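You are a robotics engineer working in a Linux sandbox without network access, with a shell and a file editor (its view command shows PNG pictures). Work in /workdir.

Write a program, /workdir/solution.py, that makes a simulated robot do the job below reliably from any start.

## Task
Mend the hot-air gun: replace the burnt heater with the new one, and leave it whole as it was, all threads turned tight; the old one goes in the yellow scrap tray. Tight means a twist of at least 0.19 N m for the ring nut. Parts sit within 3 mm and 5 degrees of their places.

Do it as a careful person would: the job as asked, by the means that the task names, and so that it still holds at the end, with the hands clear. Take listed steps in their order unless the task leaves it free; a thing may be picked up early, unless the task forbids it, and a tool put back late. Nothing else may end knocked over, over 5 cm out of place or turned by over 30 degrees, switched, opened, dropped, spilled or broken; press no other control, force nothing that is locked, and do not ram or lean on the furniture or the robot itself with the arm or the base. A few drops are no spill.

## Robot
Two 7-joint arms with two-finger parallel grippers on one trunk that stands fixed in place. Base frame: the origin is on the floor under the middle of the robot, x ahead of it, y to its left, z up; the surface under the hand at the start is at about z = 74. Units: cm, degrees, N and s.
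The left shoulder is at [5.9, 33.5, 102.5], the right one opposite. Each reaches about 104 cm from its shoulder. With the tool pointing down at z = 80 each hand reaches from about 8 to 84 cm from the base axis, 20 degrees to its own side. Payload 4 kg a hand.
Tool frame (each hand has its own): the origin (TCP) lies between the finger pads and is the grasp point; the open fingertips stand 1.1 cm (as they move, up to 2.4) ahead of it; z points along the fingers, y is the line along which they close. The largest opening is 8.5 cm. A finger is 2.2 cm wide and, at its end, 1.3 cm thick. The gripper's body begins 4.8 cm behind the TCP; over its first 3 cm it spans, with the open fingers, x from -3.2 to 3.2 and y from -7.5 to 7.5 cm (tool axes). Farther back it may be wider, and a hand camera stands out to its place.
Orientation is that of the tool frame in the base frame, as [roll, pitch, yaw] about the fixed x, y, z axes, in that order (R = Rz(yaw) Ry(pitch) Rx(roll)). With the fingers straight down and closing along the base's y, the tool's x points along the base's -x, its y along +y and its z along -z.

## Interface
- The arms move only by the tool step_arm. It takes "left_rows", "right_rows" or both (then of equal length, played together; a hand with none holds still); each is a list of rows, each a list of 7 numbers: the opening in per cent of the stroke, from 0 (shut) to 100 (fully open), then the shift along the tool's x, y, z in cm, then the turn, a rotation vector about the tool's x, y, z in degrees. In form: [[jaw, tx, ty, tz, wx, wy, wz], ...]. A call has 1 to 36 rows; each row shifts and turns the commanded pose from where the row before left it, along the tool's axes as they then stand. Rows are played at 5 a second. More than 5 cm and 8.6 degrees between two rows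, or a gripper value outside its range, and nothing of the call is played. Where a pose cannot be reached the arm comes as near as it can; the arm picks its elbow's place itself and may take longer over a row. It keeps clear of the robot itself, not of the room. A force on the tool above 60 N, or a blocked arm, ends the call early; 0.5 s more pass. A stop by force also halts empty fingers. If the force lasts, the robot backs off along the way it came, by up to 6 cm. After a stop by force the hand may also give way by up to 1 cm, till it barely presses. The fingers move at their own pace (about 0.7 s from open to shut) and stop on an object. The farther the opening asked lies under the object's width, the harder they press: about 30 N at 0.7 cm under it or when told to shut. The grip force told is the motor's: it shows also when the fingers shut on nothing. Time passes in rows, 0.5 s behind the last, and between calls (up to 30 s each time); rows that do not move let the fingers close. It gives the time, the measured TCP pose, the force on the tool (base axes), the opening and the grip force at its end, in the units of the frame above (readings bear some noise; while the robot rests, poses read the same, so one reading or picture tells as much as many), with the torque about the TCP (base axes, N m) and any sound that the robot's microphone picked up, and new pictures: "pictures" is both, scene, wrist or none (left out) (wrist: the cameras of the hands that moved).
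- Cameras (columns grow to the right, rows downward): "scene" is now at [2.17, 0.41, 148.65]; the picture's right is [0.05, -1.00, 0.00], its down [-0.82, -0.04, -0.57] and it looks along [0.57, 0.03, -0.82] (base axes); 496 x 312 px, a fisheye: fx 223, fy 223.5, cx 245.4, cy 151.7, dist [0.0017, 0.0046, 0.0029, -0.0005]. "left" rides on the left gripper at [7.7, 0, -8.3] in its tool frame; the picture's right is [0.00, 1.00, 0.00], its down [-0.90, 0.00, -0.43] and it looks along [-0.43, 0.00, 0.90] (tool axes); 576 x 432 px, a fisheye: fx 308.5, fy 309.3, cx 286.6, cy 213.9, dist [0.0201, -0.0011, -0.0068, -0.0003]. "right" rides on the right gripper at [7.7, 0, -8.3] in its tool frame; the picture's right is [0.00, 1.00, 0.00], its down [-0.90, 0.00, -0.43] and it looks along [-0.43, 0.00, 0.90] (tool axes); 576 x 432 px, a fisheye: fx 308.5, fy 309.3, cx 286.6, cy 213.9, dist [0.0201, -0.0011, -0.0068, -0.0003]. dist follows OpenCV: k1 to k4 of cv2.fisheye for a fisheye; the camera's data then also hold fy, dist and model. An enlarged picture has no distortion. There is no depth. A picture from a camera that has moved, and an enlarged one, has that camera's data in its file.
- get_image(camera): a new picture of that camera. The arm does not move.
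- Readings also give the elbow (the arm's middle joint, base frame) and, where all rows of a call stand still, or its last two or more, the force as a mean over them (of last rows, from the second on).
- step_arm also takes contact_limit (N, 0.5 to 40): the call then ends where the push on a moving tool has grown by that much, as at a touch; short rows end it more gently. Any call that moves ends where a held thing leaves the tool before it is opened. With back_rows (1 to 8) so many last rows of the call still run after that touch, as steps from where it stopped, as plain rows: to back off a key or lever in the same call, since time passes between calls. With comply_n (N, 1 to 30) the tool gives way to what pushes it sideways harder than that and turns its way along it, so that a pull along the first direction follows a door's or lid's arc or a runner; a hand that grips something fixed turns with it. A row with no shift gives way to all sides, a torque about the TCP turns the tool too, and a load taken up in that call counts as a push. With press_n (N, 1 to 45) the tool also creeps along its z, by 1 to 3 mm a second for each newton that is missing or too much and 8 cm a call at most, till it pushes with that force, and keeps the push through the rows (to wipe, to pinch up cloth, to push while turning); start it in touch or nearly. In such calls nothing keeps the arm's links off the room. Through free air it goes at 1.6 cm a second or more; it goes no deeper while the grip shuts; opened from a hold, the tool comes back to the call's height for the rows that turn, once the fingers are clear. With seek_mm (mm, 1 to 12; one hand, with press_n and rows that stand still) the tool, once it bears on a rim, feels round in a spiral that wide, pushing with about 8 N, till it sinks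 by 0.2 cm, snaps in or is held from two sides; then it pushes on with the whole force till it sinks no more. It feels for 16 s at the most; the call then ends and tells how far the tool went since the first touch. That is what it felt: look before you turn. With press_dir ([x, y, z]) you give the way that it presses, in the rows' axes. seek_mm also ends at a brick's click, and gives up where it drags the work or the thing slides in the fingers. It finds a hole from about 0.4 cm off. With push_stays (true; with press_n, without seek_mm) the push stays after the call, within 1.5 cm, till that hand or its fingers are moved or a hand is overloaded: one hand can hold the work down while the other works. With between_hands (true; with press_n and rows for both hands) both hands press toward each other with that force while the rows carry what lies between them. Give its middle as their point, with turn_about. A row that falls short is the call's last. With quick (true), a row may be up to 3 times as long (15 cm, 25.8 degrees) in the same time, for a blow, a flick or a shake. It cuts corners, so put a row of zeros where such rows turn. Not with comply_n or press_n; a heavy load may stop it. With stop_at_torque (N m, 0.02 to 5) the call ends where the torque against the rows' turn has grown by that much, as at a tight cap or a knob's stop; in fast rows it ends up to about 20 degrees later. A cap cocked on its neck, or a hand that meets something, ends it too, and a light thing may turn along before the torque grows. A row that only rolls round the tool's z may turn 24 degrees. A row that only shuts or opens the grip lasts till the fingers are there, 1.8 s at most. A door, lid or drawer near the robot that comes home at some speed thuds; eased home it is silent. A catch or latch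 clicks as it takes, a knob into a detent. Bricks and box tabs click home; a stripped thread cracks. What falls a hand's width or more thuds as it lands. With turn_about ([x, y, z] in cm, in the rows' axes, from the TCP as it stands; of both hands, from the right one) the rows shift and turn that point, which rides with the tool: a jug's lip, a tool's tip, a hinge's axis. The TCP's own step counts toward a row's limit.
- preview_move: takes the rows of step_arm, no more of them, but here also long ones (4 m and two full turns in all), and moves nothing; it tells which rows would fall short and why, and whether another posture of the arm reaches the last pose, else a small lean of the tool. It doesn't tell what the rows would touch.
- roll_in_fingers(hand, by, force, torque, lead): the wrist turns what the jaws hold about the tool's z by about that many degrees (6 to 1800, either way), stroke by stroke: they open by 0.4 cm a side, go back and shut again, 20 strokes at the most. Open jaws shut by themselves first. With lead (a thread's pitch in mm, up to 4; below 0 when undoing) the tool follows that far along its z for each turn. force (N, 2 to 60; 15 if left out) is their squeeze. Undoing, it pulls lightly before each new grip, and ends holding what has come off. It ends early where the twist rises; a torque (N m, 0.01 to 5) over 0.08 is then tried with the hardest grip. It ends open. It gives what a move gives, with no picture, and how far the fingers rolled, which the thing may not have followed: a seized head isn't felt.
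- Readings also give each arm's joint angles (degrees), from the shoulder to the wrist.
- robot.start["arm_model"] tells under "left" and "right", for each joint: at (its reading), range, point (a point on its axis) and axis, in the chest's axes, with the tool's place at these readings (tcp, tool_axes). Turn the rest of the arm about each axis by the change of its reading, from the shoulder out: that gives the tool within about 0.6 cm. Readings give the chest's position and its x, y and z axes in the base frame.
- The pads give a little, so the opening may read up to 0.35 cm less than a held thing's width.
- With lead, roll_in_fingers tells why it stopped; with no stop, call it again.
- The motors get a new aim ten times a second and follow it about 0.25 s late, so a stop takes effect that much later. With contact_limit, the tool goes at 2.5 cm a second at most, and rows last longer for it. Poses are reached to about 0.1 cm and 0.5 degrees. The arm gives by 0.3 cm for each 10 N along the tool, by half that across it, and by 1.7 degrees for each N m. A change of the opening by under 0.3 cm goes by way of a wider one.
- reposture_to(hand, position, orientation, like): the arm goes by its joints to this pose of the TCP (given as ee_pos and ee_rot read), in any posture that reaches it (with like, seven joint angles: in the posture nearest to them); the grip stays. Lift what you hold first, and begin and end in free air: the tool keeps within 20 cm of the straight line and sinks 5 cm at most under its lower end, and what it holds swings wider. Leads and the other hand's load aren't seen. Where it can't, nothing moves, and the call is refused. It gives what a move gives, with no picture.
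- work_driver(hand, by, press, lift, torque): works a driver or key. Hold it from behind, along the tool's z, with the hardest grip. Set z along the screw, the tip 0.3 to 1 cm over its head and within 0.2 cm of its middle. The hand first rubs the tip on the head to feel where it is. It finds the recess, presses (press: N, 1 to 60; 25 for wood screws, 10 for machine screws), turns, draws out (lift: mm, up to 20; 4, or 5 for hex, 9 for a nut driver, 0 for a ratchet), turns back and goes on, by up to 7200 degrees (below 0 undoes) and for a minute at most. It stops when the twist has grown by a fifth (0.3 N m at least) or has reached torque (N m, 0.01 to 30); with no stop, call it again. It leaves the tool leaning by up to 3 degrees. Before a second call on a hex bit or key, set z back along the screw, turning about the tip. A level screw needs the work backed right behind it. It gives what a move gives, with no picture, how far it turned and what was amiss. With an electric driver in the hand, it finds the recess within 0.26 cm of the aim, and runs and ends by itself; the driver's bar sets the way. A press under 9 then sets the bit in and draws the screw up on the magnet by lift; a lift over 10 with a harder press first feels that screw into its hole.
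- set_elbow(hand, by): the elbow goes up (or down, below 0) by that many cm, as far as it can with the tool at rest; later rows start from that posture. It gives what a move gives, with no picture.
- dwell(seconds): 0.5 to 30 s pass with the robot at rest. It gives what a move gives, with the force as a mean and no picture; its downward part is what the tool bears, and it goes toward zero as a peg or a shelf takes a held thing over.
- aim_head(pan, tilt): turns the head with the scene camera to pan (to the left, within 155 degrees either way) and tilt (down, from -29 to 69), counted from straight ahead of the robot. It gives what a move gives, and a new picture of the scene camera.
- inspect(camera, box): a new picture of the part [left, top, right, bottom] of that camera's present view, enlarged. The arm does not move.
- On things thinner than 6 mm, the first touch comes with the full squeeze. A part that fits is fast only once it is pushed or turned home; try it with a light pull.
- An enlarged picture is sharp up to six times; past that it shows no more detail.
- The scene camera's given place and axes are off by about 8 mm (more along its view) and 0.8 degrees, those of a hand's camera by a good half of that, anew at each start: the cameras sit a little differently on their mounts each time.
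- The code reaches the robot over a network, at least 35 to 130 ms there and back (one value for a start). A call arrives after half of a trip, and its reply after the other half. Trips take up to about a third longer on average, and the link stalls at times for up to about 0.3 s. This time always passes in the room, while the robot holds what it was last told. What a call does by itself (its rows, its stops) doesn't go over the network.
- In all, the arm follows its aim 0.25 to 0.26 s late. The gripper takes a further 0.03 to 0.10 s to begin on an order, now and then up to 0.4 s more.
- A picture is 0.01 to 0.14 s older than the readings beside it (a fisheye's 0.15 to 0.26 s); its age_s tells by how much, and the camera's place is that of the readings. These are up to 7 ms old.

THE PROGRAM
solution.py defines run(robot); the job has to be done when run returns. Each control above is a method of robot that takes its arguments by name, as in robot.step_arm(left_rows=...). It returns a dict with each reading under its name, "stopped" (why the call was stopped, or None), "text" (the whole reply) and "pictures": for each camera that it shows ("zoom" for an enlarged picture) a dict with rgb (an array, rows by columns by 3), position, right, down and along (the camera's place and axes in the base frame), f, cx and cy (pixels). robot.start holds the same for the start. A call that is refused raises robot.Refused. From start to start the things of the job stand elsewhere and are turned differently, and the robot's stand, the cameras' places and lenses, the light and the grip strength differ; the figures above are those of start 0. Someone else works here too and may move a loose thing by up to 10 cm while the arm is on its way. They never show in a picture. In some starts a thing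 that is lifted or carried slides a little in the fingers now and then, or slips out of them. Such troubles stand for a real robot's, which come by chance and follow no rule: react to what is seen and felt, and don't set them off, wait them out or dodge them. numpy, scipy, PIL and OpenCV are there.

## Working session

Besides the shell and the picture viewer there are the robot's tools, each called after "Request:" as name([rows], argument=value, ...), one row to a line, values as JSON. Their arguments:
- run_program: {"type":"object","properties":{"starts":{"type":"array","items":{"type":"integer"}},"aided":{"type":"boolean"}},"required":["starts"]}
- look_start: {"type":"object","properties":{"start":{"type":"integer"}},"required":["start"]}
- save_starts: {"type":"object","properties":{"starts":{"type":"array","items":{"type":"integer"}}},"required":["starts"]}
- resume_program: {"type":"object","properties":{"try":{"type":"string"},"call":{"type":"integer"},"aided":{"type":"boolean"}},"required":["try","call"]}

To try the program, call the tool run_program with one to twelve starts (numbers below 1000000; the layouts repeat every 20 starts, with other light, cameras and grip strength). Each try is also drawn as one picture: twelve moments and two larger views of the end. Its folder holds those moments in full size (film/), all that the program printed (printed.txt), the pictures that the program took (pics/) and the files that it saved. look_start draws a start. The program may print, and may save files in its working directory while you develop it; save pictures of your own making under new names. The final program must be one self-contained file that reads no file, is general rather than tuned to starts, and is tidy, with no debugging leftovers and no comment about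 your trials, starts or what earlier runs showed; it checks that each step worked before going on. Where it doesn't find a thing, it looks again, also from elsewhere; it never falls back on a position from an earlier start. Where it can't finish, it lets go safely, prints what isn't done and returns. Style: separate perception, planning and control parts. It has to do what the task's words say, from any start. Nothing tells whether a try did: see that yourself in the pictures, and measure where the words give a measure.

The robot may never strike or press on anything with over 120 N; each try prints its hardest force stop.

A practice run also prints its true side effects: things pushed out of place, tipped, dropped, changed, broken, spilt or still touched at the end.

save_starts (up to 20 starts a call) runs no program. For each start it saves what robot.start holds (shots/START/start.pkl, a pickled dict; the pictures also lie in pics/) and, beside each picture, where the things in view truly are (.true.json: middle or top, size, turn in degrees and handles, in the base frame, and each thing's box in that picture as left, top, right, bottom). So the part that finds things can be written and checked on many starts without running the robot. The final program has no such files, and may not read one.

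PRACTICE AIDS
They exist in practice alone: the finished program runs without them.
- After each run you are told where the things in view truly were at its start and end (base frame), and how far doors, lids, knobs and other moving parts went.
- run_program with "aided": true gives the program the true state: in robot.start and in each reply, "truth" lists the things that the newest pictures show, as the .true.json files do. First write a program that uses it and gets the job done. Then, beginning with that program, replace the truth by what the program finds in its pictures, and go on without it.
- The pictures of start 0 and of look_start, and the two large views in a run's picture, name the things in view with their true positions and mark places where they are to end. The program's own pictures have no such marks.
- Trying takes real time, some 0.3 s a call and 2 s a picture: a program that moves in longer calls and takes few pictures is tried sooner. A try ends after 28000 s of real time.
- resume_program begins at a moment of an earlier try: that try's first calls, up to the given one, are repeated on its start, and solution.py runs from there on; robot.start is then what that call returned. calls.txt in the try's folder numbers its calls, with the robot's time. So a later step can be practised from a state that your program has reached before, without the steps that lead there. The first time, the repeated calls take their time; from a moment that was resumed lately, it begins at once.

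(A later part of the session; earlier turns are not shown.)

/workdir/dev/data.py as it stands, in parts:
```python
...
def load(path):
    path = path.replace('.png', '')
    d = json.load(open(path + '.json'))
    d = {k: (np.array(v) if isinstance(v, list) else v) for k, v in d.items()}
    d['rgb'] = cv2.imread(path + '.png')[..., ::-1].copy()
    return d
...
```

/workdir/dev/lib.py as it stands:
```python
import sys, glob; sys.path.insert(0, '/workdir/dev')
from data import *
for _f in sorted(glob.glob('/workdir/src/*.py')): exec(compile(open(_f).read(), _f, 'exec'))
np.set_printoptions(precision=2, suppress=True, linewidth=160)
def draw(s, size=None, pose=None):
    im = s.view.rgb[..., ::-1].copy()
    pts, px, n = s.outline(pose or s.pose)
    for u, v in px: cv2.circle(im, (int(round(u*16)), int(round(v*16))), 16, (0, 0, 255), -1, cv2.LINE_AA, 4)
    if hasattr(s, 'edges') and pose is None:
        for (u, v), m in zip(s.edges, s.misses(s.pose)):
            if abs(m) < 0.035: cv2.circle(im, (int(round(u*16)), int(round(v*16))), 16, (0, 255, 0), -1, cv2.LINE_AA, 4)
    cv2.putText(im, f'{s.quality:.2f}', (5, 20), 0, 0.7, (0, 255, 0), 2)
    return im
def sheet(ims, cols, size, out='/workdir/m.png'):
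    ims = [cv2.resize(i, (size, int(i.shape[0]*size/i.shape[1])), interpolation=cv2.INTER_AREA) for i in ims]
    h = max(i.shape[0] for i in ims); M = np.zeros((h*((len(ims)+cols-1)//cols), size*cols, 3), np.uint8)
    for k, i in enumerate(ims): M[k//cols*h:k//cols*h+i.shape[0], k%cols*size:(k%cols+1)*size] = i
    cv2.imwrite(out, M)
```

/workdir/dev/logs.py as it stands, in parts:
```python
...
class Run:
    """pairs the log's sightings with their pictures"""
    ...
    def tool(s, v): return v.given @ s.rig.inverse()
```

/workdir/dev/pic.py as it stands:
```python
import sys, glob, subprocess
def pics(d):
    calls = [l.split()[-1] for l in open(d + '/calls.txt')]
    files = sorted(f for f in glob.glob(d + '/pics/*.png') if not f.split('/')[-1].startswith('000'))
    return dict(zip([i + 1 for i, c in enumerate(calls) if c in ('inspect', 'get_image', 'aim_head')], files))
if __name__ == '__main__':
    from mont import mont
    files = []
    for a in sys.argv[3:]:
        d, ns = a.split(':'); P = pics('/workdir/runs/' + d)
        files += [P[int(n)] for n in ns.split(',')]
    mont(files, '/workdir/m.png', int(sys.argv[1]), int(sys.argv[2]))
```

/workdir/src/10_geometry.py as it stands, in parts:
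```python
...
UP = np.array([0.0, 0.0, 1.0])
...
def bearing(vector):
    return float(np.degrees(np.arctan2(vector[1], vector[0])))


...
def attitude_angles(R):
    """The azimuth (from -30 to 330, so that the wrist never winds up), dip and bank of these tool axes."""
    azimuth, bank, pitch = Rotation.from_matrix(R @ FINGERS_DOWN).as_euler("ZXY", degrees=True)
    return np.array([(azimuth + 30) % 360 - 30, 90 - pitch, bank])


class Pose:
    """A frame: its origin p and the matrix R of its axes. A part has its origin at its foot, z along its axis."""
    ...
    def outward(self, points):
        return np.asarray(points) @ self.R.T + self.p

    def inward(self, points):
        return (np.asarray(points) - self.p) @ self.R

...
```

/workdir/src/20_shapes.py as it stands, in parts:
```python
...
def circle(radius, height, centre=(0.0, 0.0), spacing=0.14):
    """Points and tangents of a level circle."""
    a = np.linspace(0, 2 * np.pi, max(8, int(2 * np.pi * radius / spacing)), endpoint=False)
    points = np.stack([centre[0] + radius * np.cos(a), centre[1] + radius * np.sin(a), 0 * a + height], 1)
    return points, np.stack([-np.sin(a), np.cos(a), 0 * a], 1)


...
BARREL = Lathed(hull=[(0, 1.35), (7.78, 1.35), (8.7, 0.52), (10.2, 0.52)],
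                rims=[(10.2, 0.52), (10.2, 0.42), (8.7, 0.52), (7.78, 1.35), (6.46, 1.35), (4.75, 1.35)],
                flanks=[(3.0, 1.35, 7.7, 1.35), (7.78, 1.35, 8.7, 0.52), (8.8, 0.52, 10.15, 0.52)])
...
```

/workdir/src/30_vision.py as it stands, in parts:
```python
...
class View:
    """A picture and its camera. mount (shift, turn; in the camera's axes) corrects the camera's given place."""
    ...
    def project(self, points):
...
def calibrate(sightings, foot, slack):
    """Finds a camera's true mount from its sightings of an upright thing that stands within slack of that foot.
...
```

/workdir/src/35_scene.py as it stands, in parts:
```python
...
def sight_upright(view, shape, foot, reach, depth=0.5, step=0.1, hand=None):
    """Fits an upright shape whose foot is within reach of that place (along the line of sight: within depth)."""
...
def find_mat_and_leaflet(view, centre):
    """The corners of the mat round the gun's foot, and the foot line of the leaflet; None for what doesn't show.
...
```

View /workdir/m.png

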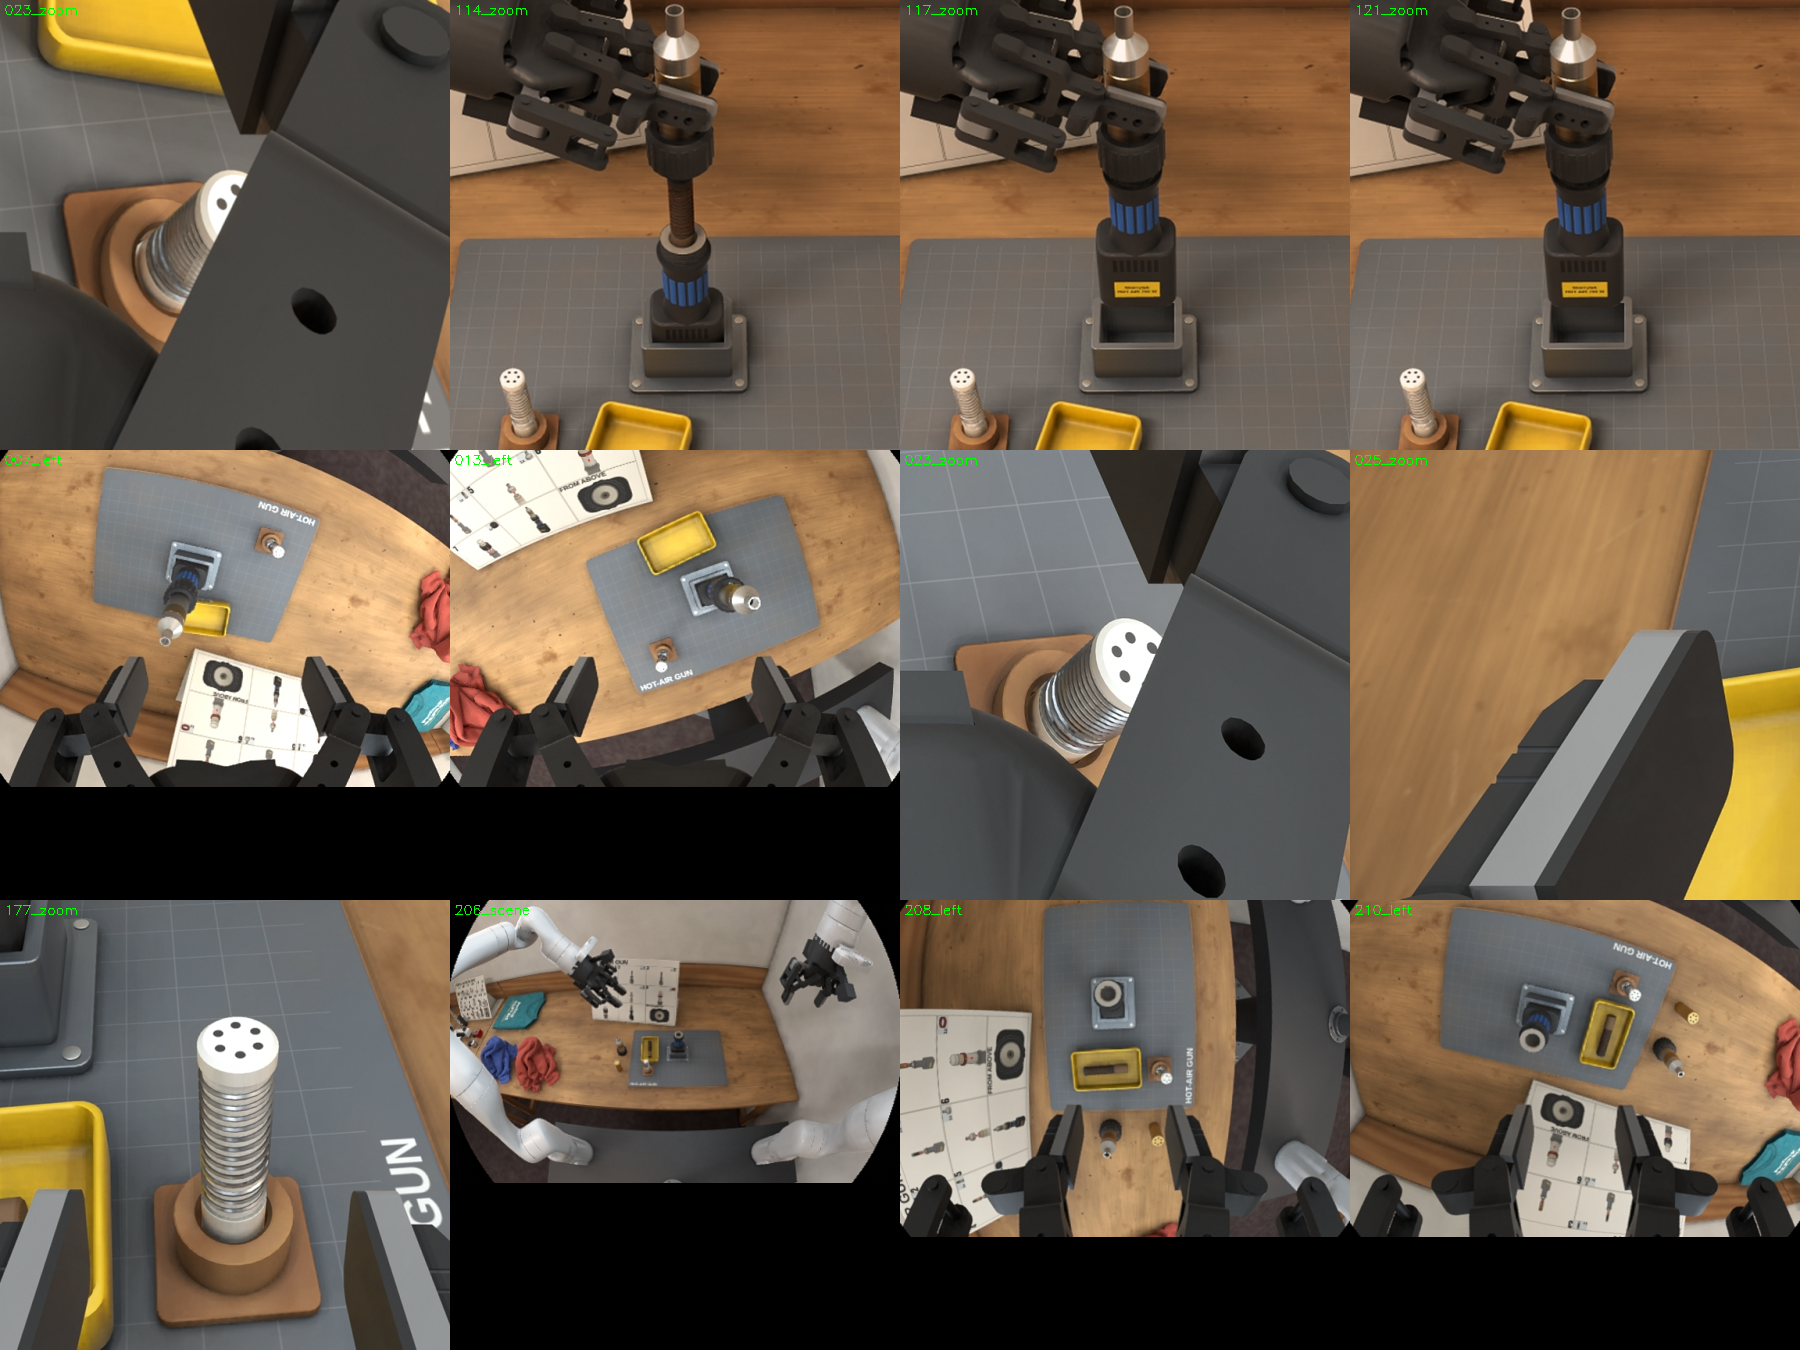

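View /workdir/runs/017_start18/film.png

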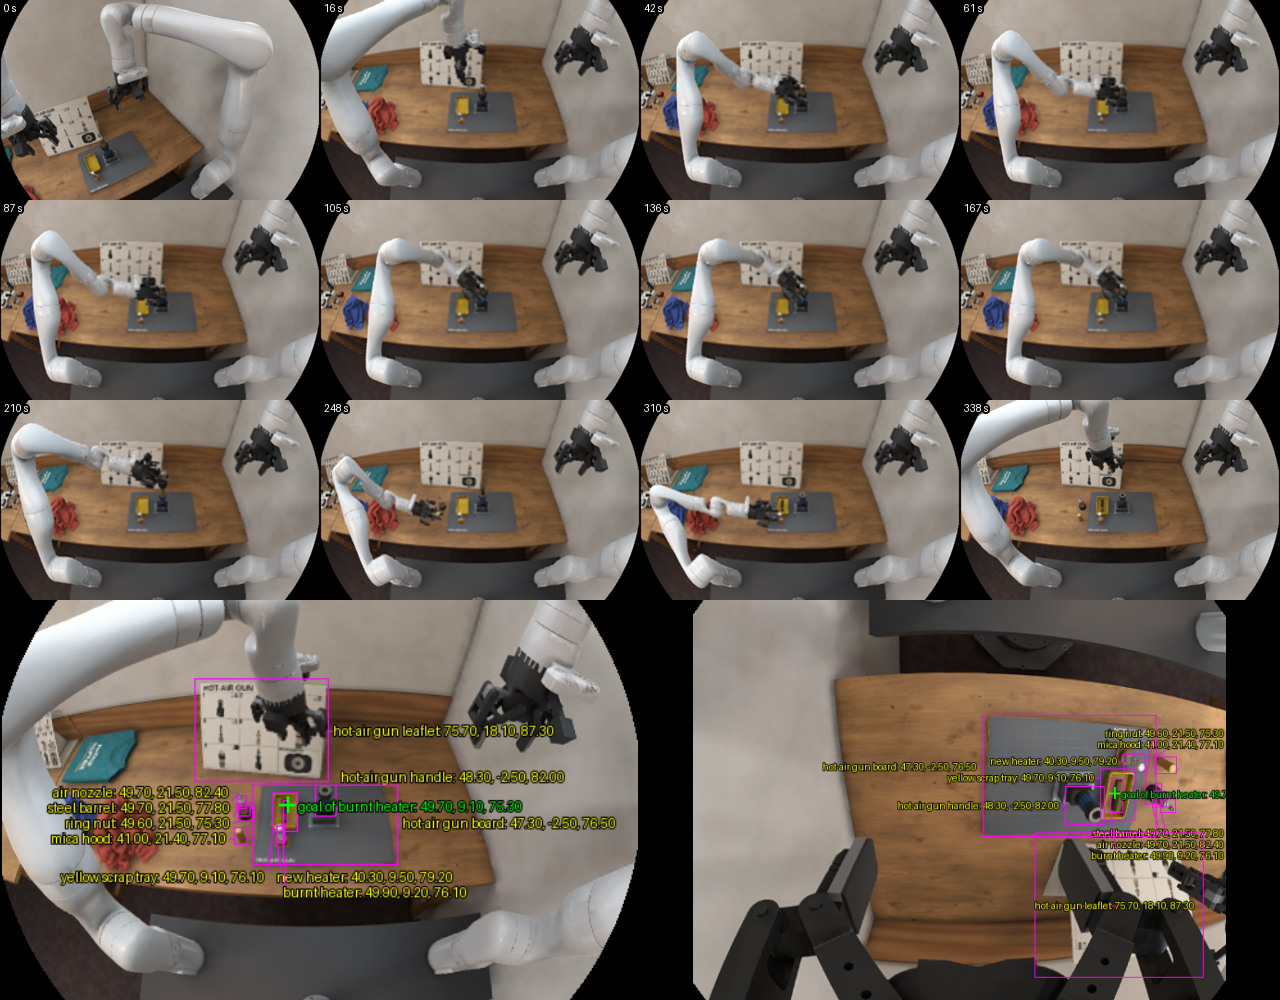

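```bash
cd /workdir && cat runs/017_start18/pics/177_zoom.json; ls runs/017_start18/film; cat > dev/t_dbg.py <<'E'
from logs import *
from pic import pics
P = pics('/workdir/runs/017_start29')
G = np.array([53.3, -2.5, 74.9])
for n in (6, 11):
    v = View(load(P[n])); mat, leaf = find_mat_and_leaflet(v, G); print(mat - G[:2], leaf and (leaf.inward(G), bearing(leaf.R[:, 0])))
r = Run('/workdir/runs/017_start18'); P = pics(r.d); v = View(load(P[144])); t = r.tool(v); print(t.p, attitude_angles(t.R))
t = Pose([40.18, 12.11, 82.38], t.R)
for p in ([41, 21.4, 80.2], [49.7, 21.5, 84.2], [49.7,21.5,81.8], [43.7, 12.6, 77.3], [40.3, 9.5, 83.1]): print(p, t.inward(p))
E
cd dev; python3 t_dbg.py
```

```text
{"position": [41.74, 21.1, 93.74], "right": [-0.996, 0.0894, -0.006], "down": [0.0681, 0.7118, -0.6991], "along": [-0.0581, -0.6967, -0.715], "f": 938.3, "cx": 274.4, "cy": 219.5, "age_s": 0.239}00_0s.png
01_16s.png
02_42s.png
03_61s.png
04_87s.png
05_105s.png
06_136s.png
07_167s.png
08_210s.png
09_248s.png
10_310s.png
11_338s.png
[[-14.   -19.25]
 [ 13.   -19.25]
 [ 13.    19.5 ]
 [-14.    19.5 ]] (array([18.85, 32.84,  0.  ]), 174.8055710922652)
[[-14.75 -19.  ]
 [ 12.25 -19.  ]
 [ 12.25  19.5 ]
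 [-14.75  19.5 ]] (array([17.94, 35.47,  0.  ]), 174.94275146744087)
[41.38 15.91 83.71] [84.88 20.1  -0.37]
[41, 21.4, 80.2] [-5.25  0.03 -8.01]
[49.7, 21.5, 84.2] [ -1.85  -8.66 -10.19]
[49.7, 21.5, 81.8] [-4.1  -8.64 -9.36]
[43.7, 12.6, 77.3] [-5.07 -3.43  1.  ]
[40.3, 9.5, 83.1] [ 1.56 -0.36  2.18]
```

```bash
cd /workdir && cat > dev/t_dbg.py <<'E'
from logs import *
from pic import pics
P = pics('/workdir/runs/017_start29')
G = np.array([53.3, -2.5, 88.6])
S = [sight_upright(View(load(P[n])), BARREL, G, 1.8, depth=2.4) for n in (7, 9, 12, 15, 17)]
mount, neck = calibrate(S, G, 10); print(mount, neck)
ims = []
for n in (6, 11):
    v = View(load(P[n]), mount); mat, leaf = find_mat_and_leaflet(v, neck - 13.7 * UP); print(leaf and (leaf.inward(G), bearing(leaf.R[:, 0])))
    im = v.rgb[..., ::-1].copy()
    for t in np.arange(-40,40,2): cv2.circle(im, tuple(int(a) for a in v.project(leaf.outward([0,t,0]))),2,(0,0,255),-1)
    ims.append(im)
sheet(ims, 2, 576)
E
cd dev; python3 t_dbg.py; cd ..; python3 - <<'E'
import cv2
a=cv2.imread('/workdir/runs/017_start18/film/10_310s.png'); print(a.shape)
h,w=a.shape[:2]; b=cv2.resize(a[int(h*.3):int(h*.8), 0:int(w*.6)],None,fx=3,fy=3,interpolation=cv2.INTER_CUBIC)
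m=cv2.imread('/workdir/m.png'); W=max(m.shape[1],b.shape[1])
import numpy as np
o=np.zeros((m.shape[0]+b.shape[0],W,3),np.uint8); o[:m.shape[0],:m.shape[1]]=m; o[m.shape[0]:,:b.shape[1]]=b; cv2.imwrite('/workdir/m.png',o)
E
```

```text
[-0.01  0.15 -0.61  0.73 -0.12 -0.08] [53.36 -2.5  88.66]
(array([ 19.92, -16.86,  13.64]), -99.1301764822787)
(array([18.47, 35.68, 13.64]), 174.48852272144757)
(400, 640, 3)
```

View /workdir/m.png

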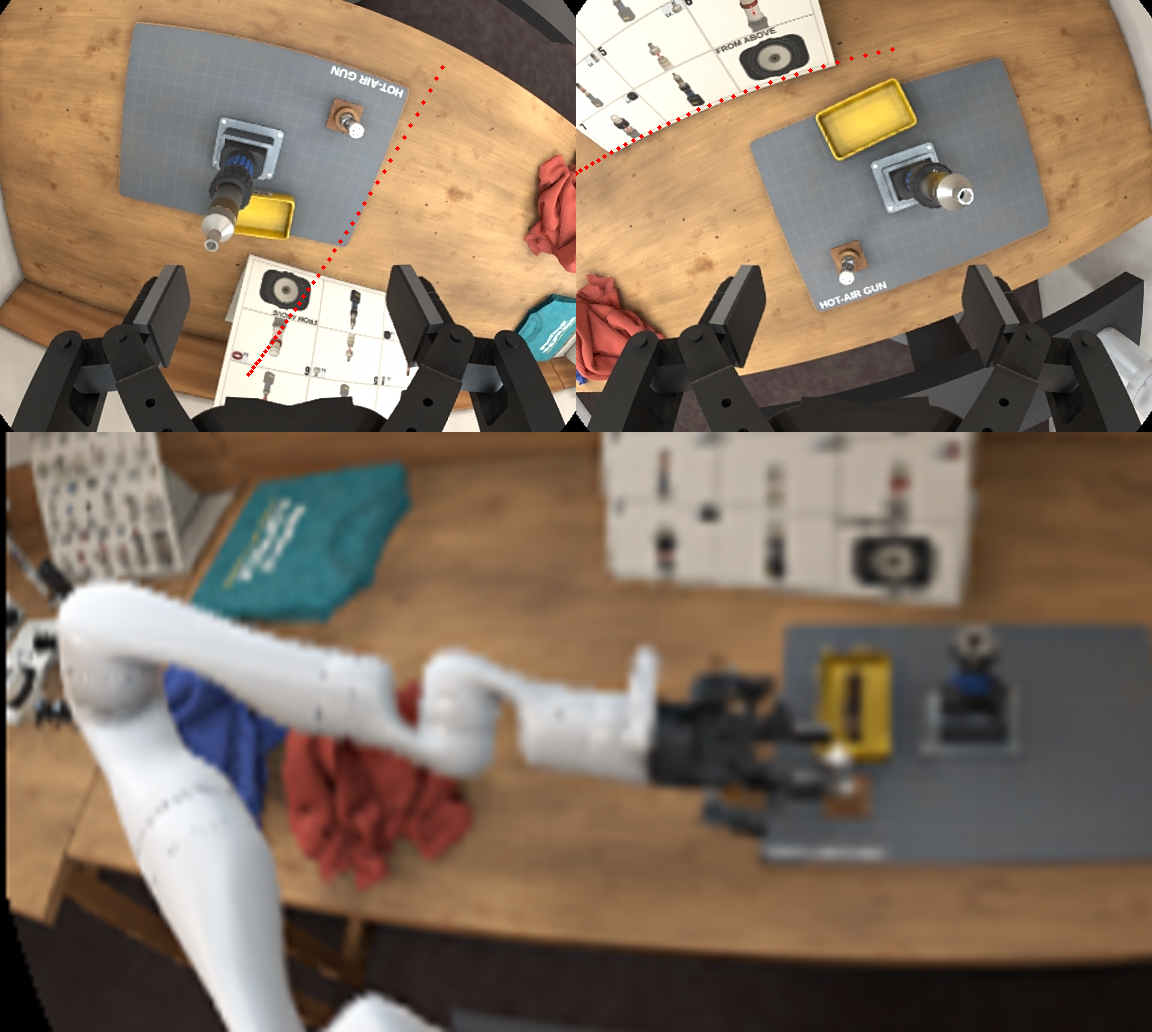

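```bash
cd /workdir && wc -l src/*.py && cat build.sh && cat src/10_geometry.py src/20_shapes.py
```

```text
   90 src/10_geometry.py
  103 src/20_shapes.py
  249 src/30_vision.py
  137 src/35_scene.py
  302 src/40_planning.py
  137 src/50_control.py
  436 src/60_job.py
 1454 total
#!/bin/bash
cd /workdir; if [ "$1" = dev ]; then cat src/*.py dev/hooks.py > solution.py; else cat src/*.py > solution.py; fi; python3 -m py_compile solution.py
"""Mend a hot-air gun: take it apart, swap the burnt heater for the new one, put it together again.

The left hand does the work and holds every part from the side, with its camera on top.
Lengths are in cm, angles in degrees, forces in N.
"""
import itertools

import cv2
import numpy as np
from scipy.optimize import least_squares
from scipy.spatial.transform import Rotation

# ======================================================================================
# Geometry
# ======================================================================================
UP = np.array([0.0, 0.0, 1.0])
FLAT = np.array([1.0, 1.0, 0.0])
FINGERS_DOWN = np.diag([-1.0, 1.0, -1.0])


class Failure(Exception):
    """A step that could not be brought to its end."""


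class Dropped(Failure):
    """A part is no longer in the hand, nor where it was meant to be put."""


def turn(vector):
    """The rotation matrix of a rotation vector in degrees."""
    return Rotation.from_rotvec(np.asarray(vector, float), degrees=True).as_matrix()


def turn_between(start, end):
    """The rotation vector, in the axes of start, that takes start to end."""
    return Rotation.from_matrix(start.T @ end).as_rotvec(degrees=True)


def unit(vector):
    return vector / (np.linalg.norm(vector, axis=-1, keepdims=True) + 1e-12)


def bearing(vector):
    return float(np.degrees(np.arctan2(vector[1], vector[0])))


def towards(azimuth):
    return np.array([np.cos(np.radians(azimuth)), np.sin(np.radians(azimuth)), 0.0])


def attitude(azimuth, dip, bank=0.0):
    """Tool axes of a hand that comes from that azimuth and points down by dip, camera on top."""
    return turn([0, 0, azimuth]) @ turn([bank, 0, 0]) @ turn([0, 90 - dip, 0]) @ FINGERS_DOWN


def attitude_angles(R):
    """The azimuth (from -30 to 330, so that the wrist never winds up), dip and bank of these tool axes."""
    azimuth, bank, pitch = Rotation.from_matrix(R @ FINGERS_DOWN).as_euler("ZXY", degrees=True)
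    return np.array([(azimuth + 30) % 360 - 30, 90 - pitch, bank])


class Pose:
    """A frame: its origin p and the matrix R of its axes. A part has its origin at its foot, z along its axis."""

    def __init__(self, p, R=None):
        self.p = np.array(p, float)
        self.R = np.eye(3) if R is None else np.array(R, float)

    def __matmul__(self, other):
        return Pose(self.p + self.R @ other.p, self.R @ other.R)

    def inverse(self):
        return Pose(-self.R.T @ self.p, self.R.T)

    def outward(self, points):
        return np.asarray(points) @ self.R.T + self.p

    def inward(self, points):
        return (np.asarray(points) - self.p) @ self.R

    def shifted(self, shift):
        return Pose(self.p + shift, self.R)

    def along(self, length):
        """The point that far along the z axis."""
        return self.p + length * self.R[:, 2]

    @property
    def lean(self):
        return float(np.degrees(np.arccos(np.clip(self.R[2, 2], -1, 1))))


# ======================================================================================
# Perception: shapes of the parts
# ======================================================================================
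def circle(radius, height, centre=(0.0, 0.0), spacing=0.14):
    """Points and tangents of a level circle."""
    a = np.linspace(0, 2 * np.pi, max(8, int(2 * np.pi * radius / spacing)), endpoint=False)
    points = np.stack([centre[0] + radius * np.cos(a), centre[1] + radius * np.sin(a), 0 * a + height], 1)
    return points, np.stack([-np.sin(a), np.cos(a), 0 * a], 1)


class Lathed:
    """A part that is round about its axis.

    hull: (height, radius) from foot to top; rims: (height, radius) of circles that show;
    flanks: (height, radius, height, radius) of walls whose outline shows;
    holes: (height, pitch radius, radius) of the six holes in its top.
    """
    spins = (0,)

    def __init__(self, hull, rims, flanks, holes=None):
        self.hull, self.rims, self.flanks, self.holes = np.array(hull, float), rims, flanks, holes
        self.height, self.radius = self.hull[-1, 0], self.hull[:, 1].max()
        self.middle = (self.hull[0, 0] + self.height) / 2
        if holes:
            self.spins = range(0, 60, 10)

    def contains(self, points):
        radius = np.interp(points[..., 2], *self.hull.T, left=0, right=0)
        return np.hypot(points[..., 0], points[..., 1]) < radius - 0.04

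    def outline(self, eye, marks=True):
        """Points and tangents of the edges that show from the eye, in the part's frame; marks: with the holes."""
        pieces = [circle(radius, height) for height, radius in self.rims]
        if self.holes and marks:
            height, pitch, radius = self.holes
            pieces += [circle(radius, height, pitch * towards(a)) for a in range(0, 360, 60)]
        for h0, r0, h1, r1 in self.flanks:
            cosine = (r0 + (r1 - r0) * (eye[2] - h0) / (h1 - h0)) / (np.hypot(*eye[:2]) + 1e-9)
            for side in (-1, 1) if abs(cosine) < 0.95 else ():
                out = towards(bearing(eye) + side * np.degrees(np.arccos(cosine)))
                low, high = r0 * out + h0 * UP, r1 * out + h1 * UP
                count = max(2, int(np.linalg.norm(np.cross(high - low, unit(eye - high))) / 0.14))
                pieces.append((np.linspace(low, high, count), np.tile(unit(high - low), (count, 1))))
        points, tangents = (np.concatenate(column) for column in zip(*pieces))
        rays = points[:, None] + unit(eye - points)[:, None] * np.geomspace(0.15, 16, 36)[:, None]
        shown = ~self.contains(rays).any(1)
        return points[shown], tangents[shown]


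class TrayShape:
    """The scrap tray; x runs along its length."""
    half, height, middle, floor = np.array([6.0, 3.5]), 2.4, 1.2, 0.4
    spins = (0,)

    def outline(self, eye, marks=True):
        points, tangents = [], []
        for along, across in ((0, 1), (1, 0)):
            for side in (-1, 1):
                facing = side * eye[across] > self.half[across]
                for t in np.arange(0.8 - self.half[along], self.half[along] - 0.7, 0.4):
                    point = np.array([0.0, 0.0, 0.0 if facing else self.height])
                    point[along], point[across] = t, side * (self.half[across] - 0.3 * facing)
                    points.append(point)
                    tangents.append(np.eye(3)[along])
        return np.array(points), np.array(tangents)


def hand_boxes(gap):
    """Middles and half sizes, in tool axes, of boxes that cover the hand at that opening."""
    tip, half = 2.4 - 1.3 * (gap / FULL_GAP) ** 2, gap / 2
    spans = [((-1.1, side * half, tip - 3.8), (1.1, side * (half + 1.3), tip)) for side in (-1, 1)]
    spans += [((-1.9, side * half, -4.8), (1.9, side * (half + 3.2), tip - 3.6)) for side in (-1, 1)]
    wide = 6.3 + 1.2 * gap / FULL_GAP
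    spans += [((-2.2, -wide, -9.5), (2.2, wide, -4.8)), ((-3.5, -3.8, -12), (3.5, 3.8, -4.8)),
              ((-4.4, -4.4, -33), (4.4, 4.4, -12)), ((3, -2.4, -12), (10, 2.4, -6.6))]
    first, second = np.array(spans, float).transpose(1, 0, 2)
    return (first + second) / 2, np.abs(second - first) / 2


FULL_GAP = 8.5          # the fingers' widest opening
MAT_THICKNESS = 0.9
NECK_HEIGHT = 13.7      # top of the handle's neck over the mat
SOCKET_DEPTH = 1.8      # how deep a heater sits in the neck
RACK_HEIGHT = 0.4       # foot of the new heater over the mat
NUT_HANG = 1.0          # how far the loose nut hangs under the barrel's foot
NUT_TRAVEL = 0.6        # the nut's way from loose to tight
THREAD_PITCH = 0.2

BARREL = Lathed(hull=[(0, 1.35), (7.78, 1.35), (8.7, 0.52), (10.2, 0.52)],
                rims=[(10.2, 0.52), (10.2, 0.42), (8.7, 0.52), (7.78, 1.35), (6.46, 1.35), (4.75, 1.35)],
                flanks=[(3.0, 1.35, 7.7, 1.35), (7.78, 1.35, 8.7, 0.52), (8.8, 0.52, 10.15, 0.52)])
SEATED_HEATER = Lathed(hull=[(0, 0.85), (7.8, 0.85)], rims=[(7.68, 0.86)],
                       flanks=[(2.3, 0.83, 7.7, 0.83)], holes=(7.8, 0.45, 0.1))
HEATER = Lathed(hull=[(0, 0.85), (7.8, 0.85)], rims=[(7.68, 0.86), (0, 0.84)],
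                flanks=[(0.1, 0.84, 7.7, 0.83)], holes=(7.8, 0.45, 0.1))
HOOD = Lathed(hull=[(0, 1.1), (6.2, 1.1)], rims=[(6.12, 1.09), (0, 1.1)],
              flanks=[(0.1, 1.1, 6.0, 1.1)], holes=(6.2, 0.61, 0.17))
NECK = Lathed(hull=[(-2.5, 1.95), (-1.2, 1.95), (-1.2, 1.6), (0, 1.6)], rims=[(0, 1.6), (0, 1.0), (-1.2, 1.95)], flanks=[])
NUT = Lathed(hull=[(0, 2.1), (2.3, 2.1), (2.7, 1.7), (2.7, 1.35), (9, 1.35)], rims=[(2.7, 1.45), (0, 2.0)],
             flanks=[(0.2, 2.12, 2.2, 2.12), (2.3, 2.05, 2.7, 1.75)])
TRAY = TrayShape()
```

```bash
cd /workdir && cat src/30_vision.py
```

```text
# ======================================================================================
# Perception: cameras and edge fitting
# ======================================================================================
class View:
    """A picture and its camera. mount (shift, turn; in the camera's axes) corrects the camera's given place."""

    def __init__(self, picture, mount=np.zeros(6)):
        self.picture, self.rgb = picture, picture.get("rgb")
        axes = np.array([picture["right"], picture["down"], picture["along"]], float).T
        self.given = Pose(picture["position"], Rotation.from_matrix(axes).as_matrix())
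        self.eye = self.given @ Pose(mount[:3], turn(mount[3:]))
        self.focal = np.array([picture["f"], picture.get("fy", picture["f"])], float)
        self.centre = np.array([picture["cx"], picture["cy"]], float)
        self.bend = np.array(picture["dist"], float) if picture.get("model") == "fisheye" else None

    def project(self, points):
        q = self.eye.inward(points)
        if self.bend is None:
            return q[..., :2] / np.maximum(q[..., 2:], 1e-3) * self.focal + self.centre
        off_axis = np.hypot(q[..., 0], q[..., 1]) + 1e-12
        angle = np.arctan2(off_axis, q[..., 2])
        bent = angle * np.polyval([*self.bend[::-1], 1], np.minimum(angle, 1.6) ** 2)
        return q[..., :2] * (bent / off_axis)[..., None] * self.focal + self.centre

    def cast(self, pixels, height):
        """Where the rays through these pixels meet the level plane at that height."""
        q = (np.asarray(pixels, float) - self.centre) / self.focal
        depth = np.ones(q.shape[:-1])
        if self.bend is not None:
            bent = np.hypot(q[..., 0], q[..., 1]) + 1e-12
            angle = bent
            for _ in range(4):
                angle = bent / np.polyval([*self.bend[::-1], 1], angle ** 2)
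            q, depth = q * (np.sin(angle) / bent)[..., None], np.cos(angle)
        rays = np.concatenate([q, depth[..., None]], -1) @ self.eye.R.T
        return self.eye.p + rays * ((height - self.eye.p[2]) / np.minimum(rays[..., 2:], -1e-3))

    def scale(self, point):
        """Pixels for each cm at that point."""
        ray = unit(point - self.eye.p)
        across = unit(np.cross(ray, self.eye.R[:, 1]))
        return float(np.linalg.norm(self.project(point + 0.1 * across) - self.project(point)) / 0.1)

    def shows(self, pixels, margin=2):
        return np.all((pixels > margin) & (pixels < np.array(self.rgb.shape[1::-1]) - 1 - margin), -1)


def sample(image, pixels):
    """The image's values at these pixels, zero outside it."""
    grid = np.asarray(pixels, np.float32).reshape(-1, pixels.shape[-2], 2)
    values = cv2.remap(image, grid, None, cv2.INTER_LINEAR, borderMode=cv2.BORDER_CONSTANT)
    return values.reshape(pixels.shape[:-1] + image.shape[2:])


def edge_field(image, blur, faint):
    """For each pixel the edge's strength times the cosine and the sine of twice its direction.

    With faint, the strength levels off at 1 for steps well over that contrast.
    """
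    smooth = cv2.GaussianBlur(image, (0, 0), max(blur, 0.5))
    gain = max(blur, 0.8) * 2.5 / 8
    gx, gy = (cv2.Sobel(smooth, cv2.CV_32F, *order) * gain for order in ((1, 0), (0, 1)))
    xx, yy, xy = (gx * gx).sum(2), (gy * gy).sum(2), (gx * gy).sum(2)
    field = np.dstack([xx - yy, 2 * xy])
    return field / (xx + yy + faint ** 2)[..., None] if faint else field


def doubled(normals):
    return np.stack([normals[..., 0] ** 2 - normals[..., 1] ** 2, 2 * normals[..., 0] * normals[..., 1]], -1)


def balanced(normals):
    """Doubled normals, weighted so that every direction counts alike and a mere straight line scores low."""
    twice = doubled(normals)
    weights = 1 / (3 + np.exp(8 * (twice @ twice.T - 1)).sum(1))
    return twice * (weights / (weights.sum() + 0.3))[:, None]


def lattice(reach, step):
    """Offsets on a grid of three dimensions."""
    ticks = [np.arange(-int(r / s + 0.5), int(r / s + 0.5) + 1) * s for r, s in zip(reach, step)]
    return np.stack(np.meshgrid(*ticks, indexing="ij"), -1).reshape(-1, 3)


def nudged(pose, change, pivot, axes=np.eye(3)):
    """The pose shifted by change[:3] and turned by change[3:] about its point at height pivot, in those axes."""
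    R = turn(axes @ change[3:6]) @ pose.R
    return Pose(pose.along(pivot) + axes @ change[:3] - pivot * R[:, 2], R)


def coaxial(pose, other):
    """The pose, brought onto the other's foot and axis without a spin."""
    return Pose(other.p, turn(np.degrees(np.cross(pose.R[:, 2], other.R[:, 2]))) @ pose.R)


def behind_hand(points, eye, tool, gap):
    """Which of the points the fingers and the palm hide from the eye."""
    middles, halves = (boxes[:5] for boxes in hand_boxes(gap))
    rays = tool.inward(points[:, None] + unit(eye - points)[:, None] * np.linspace(0.4, 9, 18)[:, None])
    return (np.abs(rays[:, :, None] - middles) < halves - 0.05).all(3).any((1, 2))


class Sighting:
    """One shape, matched to the edges in one view. hand: the pose and opening of a hand that may hide some of it."""

    def __init__(self, view, shape, pose, image=None, hand=None):
        self.view, self.shape, self.pose, self.hand = view, shape, pose, hand
        self.image = np.log(view.rgb.astype(np.float32) + 12) if image is None else image
        self.scale = view.scale(pose.along(shape.middle))
        self.quality = 0.0

    def outline(self, pose, marks=True):
        """The shape's edge points, their pixels and the edges' normals in the picture."""
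        points, tangents = self.shape.outline(pose.inward(self.view.eye.p), marks)
        if self.hand:
            shown = ~behind_hand(pose.outward(points), self.view.eye.p, *self.hand)
            points, tangents = points[shown], tangents[shown]
        pixels = self.view.project(pose.outward(points))
        course = unit(self.view.project(pose.outward(points + 0.01 * tangents)) - pixels)
        return points, pixels, course[:, ::-1] * [1, -1]

    def search(self, offsets, step, turns=(np.zeros(3),), pivot=0.0):
        """Moves the pose to the offset, turn and spin at which the outline lies best on edges."""
        field = edge_field(self.image, 0.7 * step * self.scale, 0.06)

        def scores(pose, shifts, marks=True):
            points, _, normals = self.outline(pose, marks)
            if not len(points):
                return np.zeros(len(shifts))
            pixels = self.view.project(pose.outward(points) + shifts[:, None])
            return (sample(field, pixels) * balanced(normals)).sum((1, 2))

        trials = []
        for change in turns:
            pose = nudged(self.pose, np.r_[0, 0, 0, change], pivot)
            batches = np.array_split(offsets, 1 + len(offsets) // 2000)
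            score = np.concatenate([scores(pose, batch, marks=False) for batch in batches])
            best = offsets[np.argsort(-score)[:150]]
            for spin in self.shape.spins:
                spun = Pose(pose.p, pose.R @ turn([0, 0, spin]))
                score = scores(spun, best)
                trials.append((score.max(), spun.shifted(best[score.argmax()])))
        score, self.pose = max(trials, key=lambda trial: trial[0])
        return score

    def match(self, field, reach):
        """Pairs each point of the outline with the best edge across it within reach."""
        points, pixels, normals = self.outline(self.pose)
        self.expected = max(len(points), 1)
        steps = np.linspace(-1, 1, 21) * max(reach * self.scale, 2.0)
        probes = pixels[:, None] + normals[:, None] * steps[:, None]
        values = sample(field, probes) if len(points) else np.zeros((0, 21, 2))
        across = (values * doubled(normals)[:, None]).sum(2)
        strength = np.sqrt(np.maximum(across, 0))
        left, here, right = strength[:, :-2], strength[:, 1:-1], strength[:, 2:]
        aligned = across[:, 1:-1] > 0.6 * np.linalg.norm(values[:, 1:-1], axis=2)
        merit = np.where((here >= left) & (here > right) & aligned & (here > 0.035), np.sqrt(here), 0)
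        merit = merit * (1 - 0.6 * (steps[1:-1] / steps[-1]) ** 2)
        row, best = np.arange(len(points)), merit.argmax(1)
        a, b, c = left[row, best], here[row, best], right[row, best]
        offset = steps[best + 1] + (steps[1] - steps[0]) * 0.5 * (a - c) / np.minimum(a - 2 * b + c, -1e-6)
        keep = (merit[row, best] > 0) & self.view.shows(pixels, 3)
        self.points, self.normals = points[keep], normals[keep]
        self.edges = (pixels + normals * offset[:, None])[keep]

    def misses(self, pose, view=None):
        """How far, in cm, the matched edges lie from the outline at that pose."""
        pixels = (view or self.view).project(pose.outward(self.points))
        return ((pixels - self.edges) * self.normals).sum(1) / self.scale

    def refine(self, spread, axes=np.eye(3), pivot=0.0, prior=None, grain=0.02):
        """Fits the pose to the edges. spread: how far it may stray from the prior (three shifts, three turns)."""
        self.bounds = (prior or self.pose, np.asarray(spread, float), axes, pivot)
        grain = max(grain, 0.4 / self.scale)
        field = edge_field(self.image, grain * self.scale, 0)
        for reach in (8, 5, 3, 3):
            self.match(field, reach * grain)
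            if len(self.points) < 12:
                return self
            self.pose = solve(self.misses, self.pose, grain * reach / 3, *self.bounds)
        self.quality = float((np.abs(self.misses(self.pose)) < 1.6 * grain).sum() / self.expected)
        return self


def softened(misses):
    """Residuals whose squares give Cauchy's loss, so that stray edges count little."""
    return 0.5 * np.sign(misses) * np.sqrt(np.log1p(misses ** 2))


def solve(misses, start, grain, prior, spread, axes, pivot):
    """The pose near start with the least misses."""
    lean = np.degrees(np.cross(prior.R[:, 2], start.R[:, 2]))
    strayed = np.r_[(start.along(pivot) - prior.along(pivot)) @ axes, lean @ axes]

    def errors(change):
        return np.r_[softened(misses(nudged(start, change, pivot, axes)) / grain), (strayed + change) / spread]

    return nudged(start, least_squares(errors, np.zeros(6), max_nfev=12).x, pivot, axes)


def fuse(first, second):
    """The one pose that suits the edges of both sightings of a thing."""
    def misses(pose):
        return np.concatenate([s.misses(coaxial(s.pose, pose)) for s in (first, second)])

    pose = first.pose
    for grain in (0.4, 0.12, 0.04):
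        pose = solve(misses, pose, grain, *first.bounds)
    return pose


def calibrate(sightings, foot, slack):
    """Finds a camera's true mount from its sightings of an upright thing that stands within slack of that foot.

    Gives the mount and the thing's foot.
    """
    def errors(x):
        misses = [s.misses(coaxial(s.pose, Pose(x[6:])), View(s.view.picture, x[:6])) for s in sightings]
        return np.r_[x[:3] / 0.6, x[3:6] / 0.8, (x[6:] - foot) / slack, softened(np.concatenate(misses) / grain)]

    x = np.r_[np.zeros(6), foot]
    for grain in (0.5, 0.1, 0.03):
        x = least_squares(errors, x, max_nfev=20).x
    return x[:6], x[6:]


def sweep(view, shape, centre, reach, count=4, tile=5.0, step=0.16):
    """The likeliest places of an upright shape whose foot is level with centre and within reach of it."""
    probe = Sighting(view, shape, Pose(centre))
    offsets = lattice((tile / 2, tile / 2, 0), (step, step, 1))
    fields, found = {}, []
    for middle in centre + lattice((reach, reach, 0), (tile, tile, 1)):
        top = middle + shape.height * UP
        if not view.shows(view.project(top), -10) or view.eye.inward(top)[2] < 3:
            continue
        level = int(round(2 * np.log2(max(0.6 * step * view.scale(top), 0.5))))
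        if level not in fields:
            fields[level] = edge_field(probe.image, 2 ** (level / 2), 0.06)
        points, _, normals = probe.outline(Pose(middle), marks=False)
        pixels = view.project(points + middle + offsets[:, None])
        score = (sample(fields[level], pixels) * balanced(normals)).sum((1, 2))
        found.append((score.max(), middle + offsets[score.argmax()]))
    places = []
    for _, place in sorted(found, key=lambda pair: -pair[0]):
        if len(places) < count and all(np.linalg.norm(place - other) > 1.5 for other in places):
            places.append(place)
    return places
```

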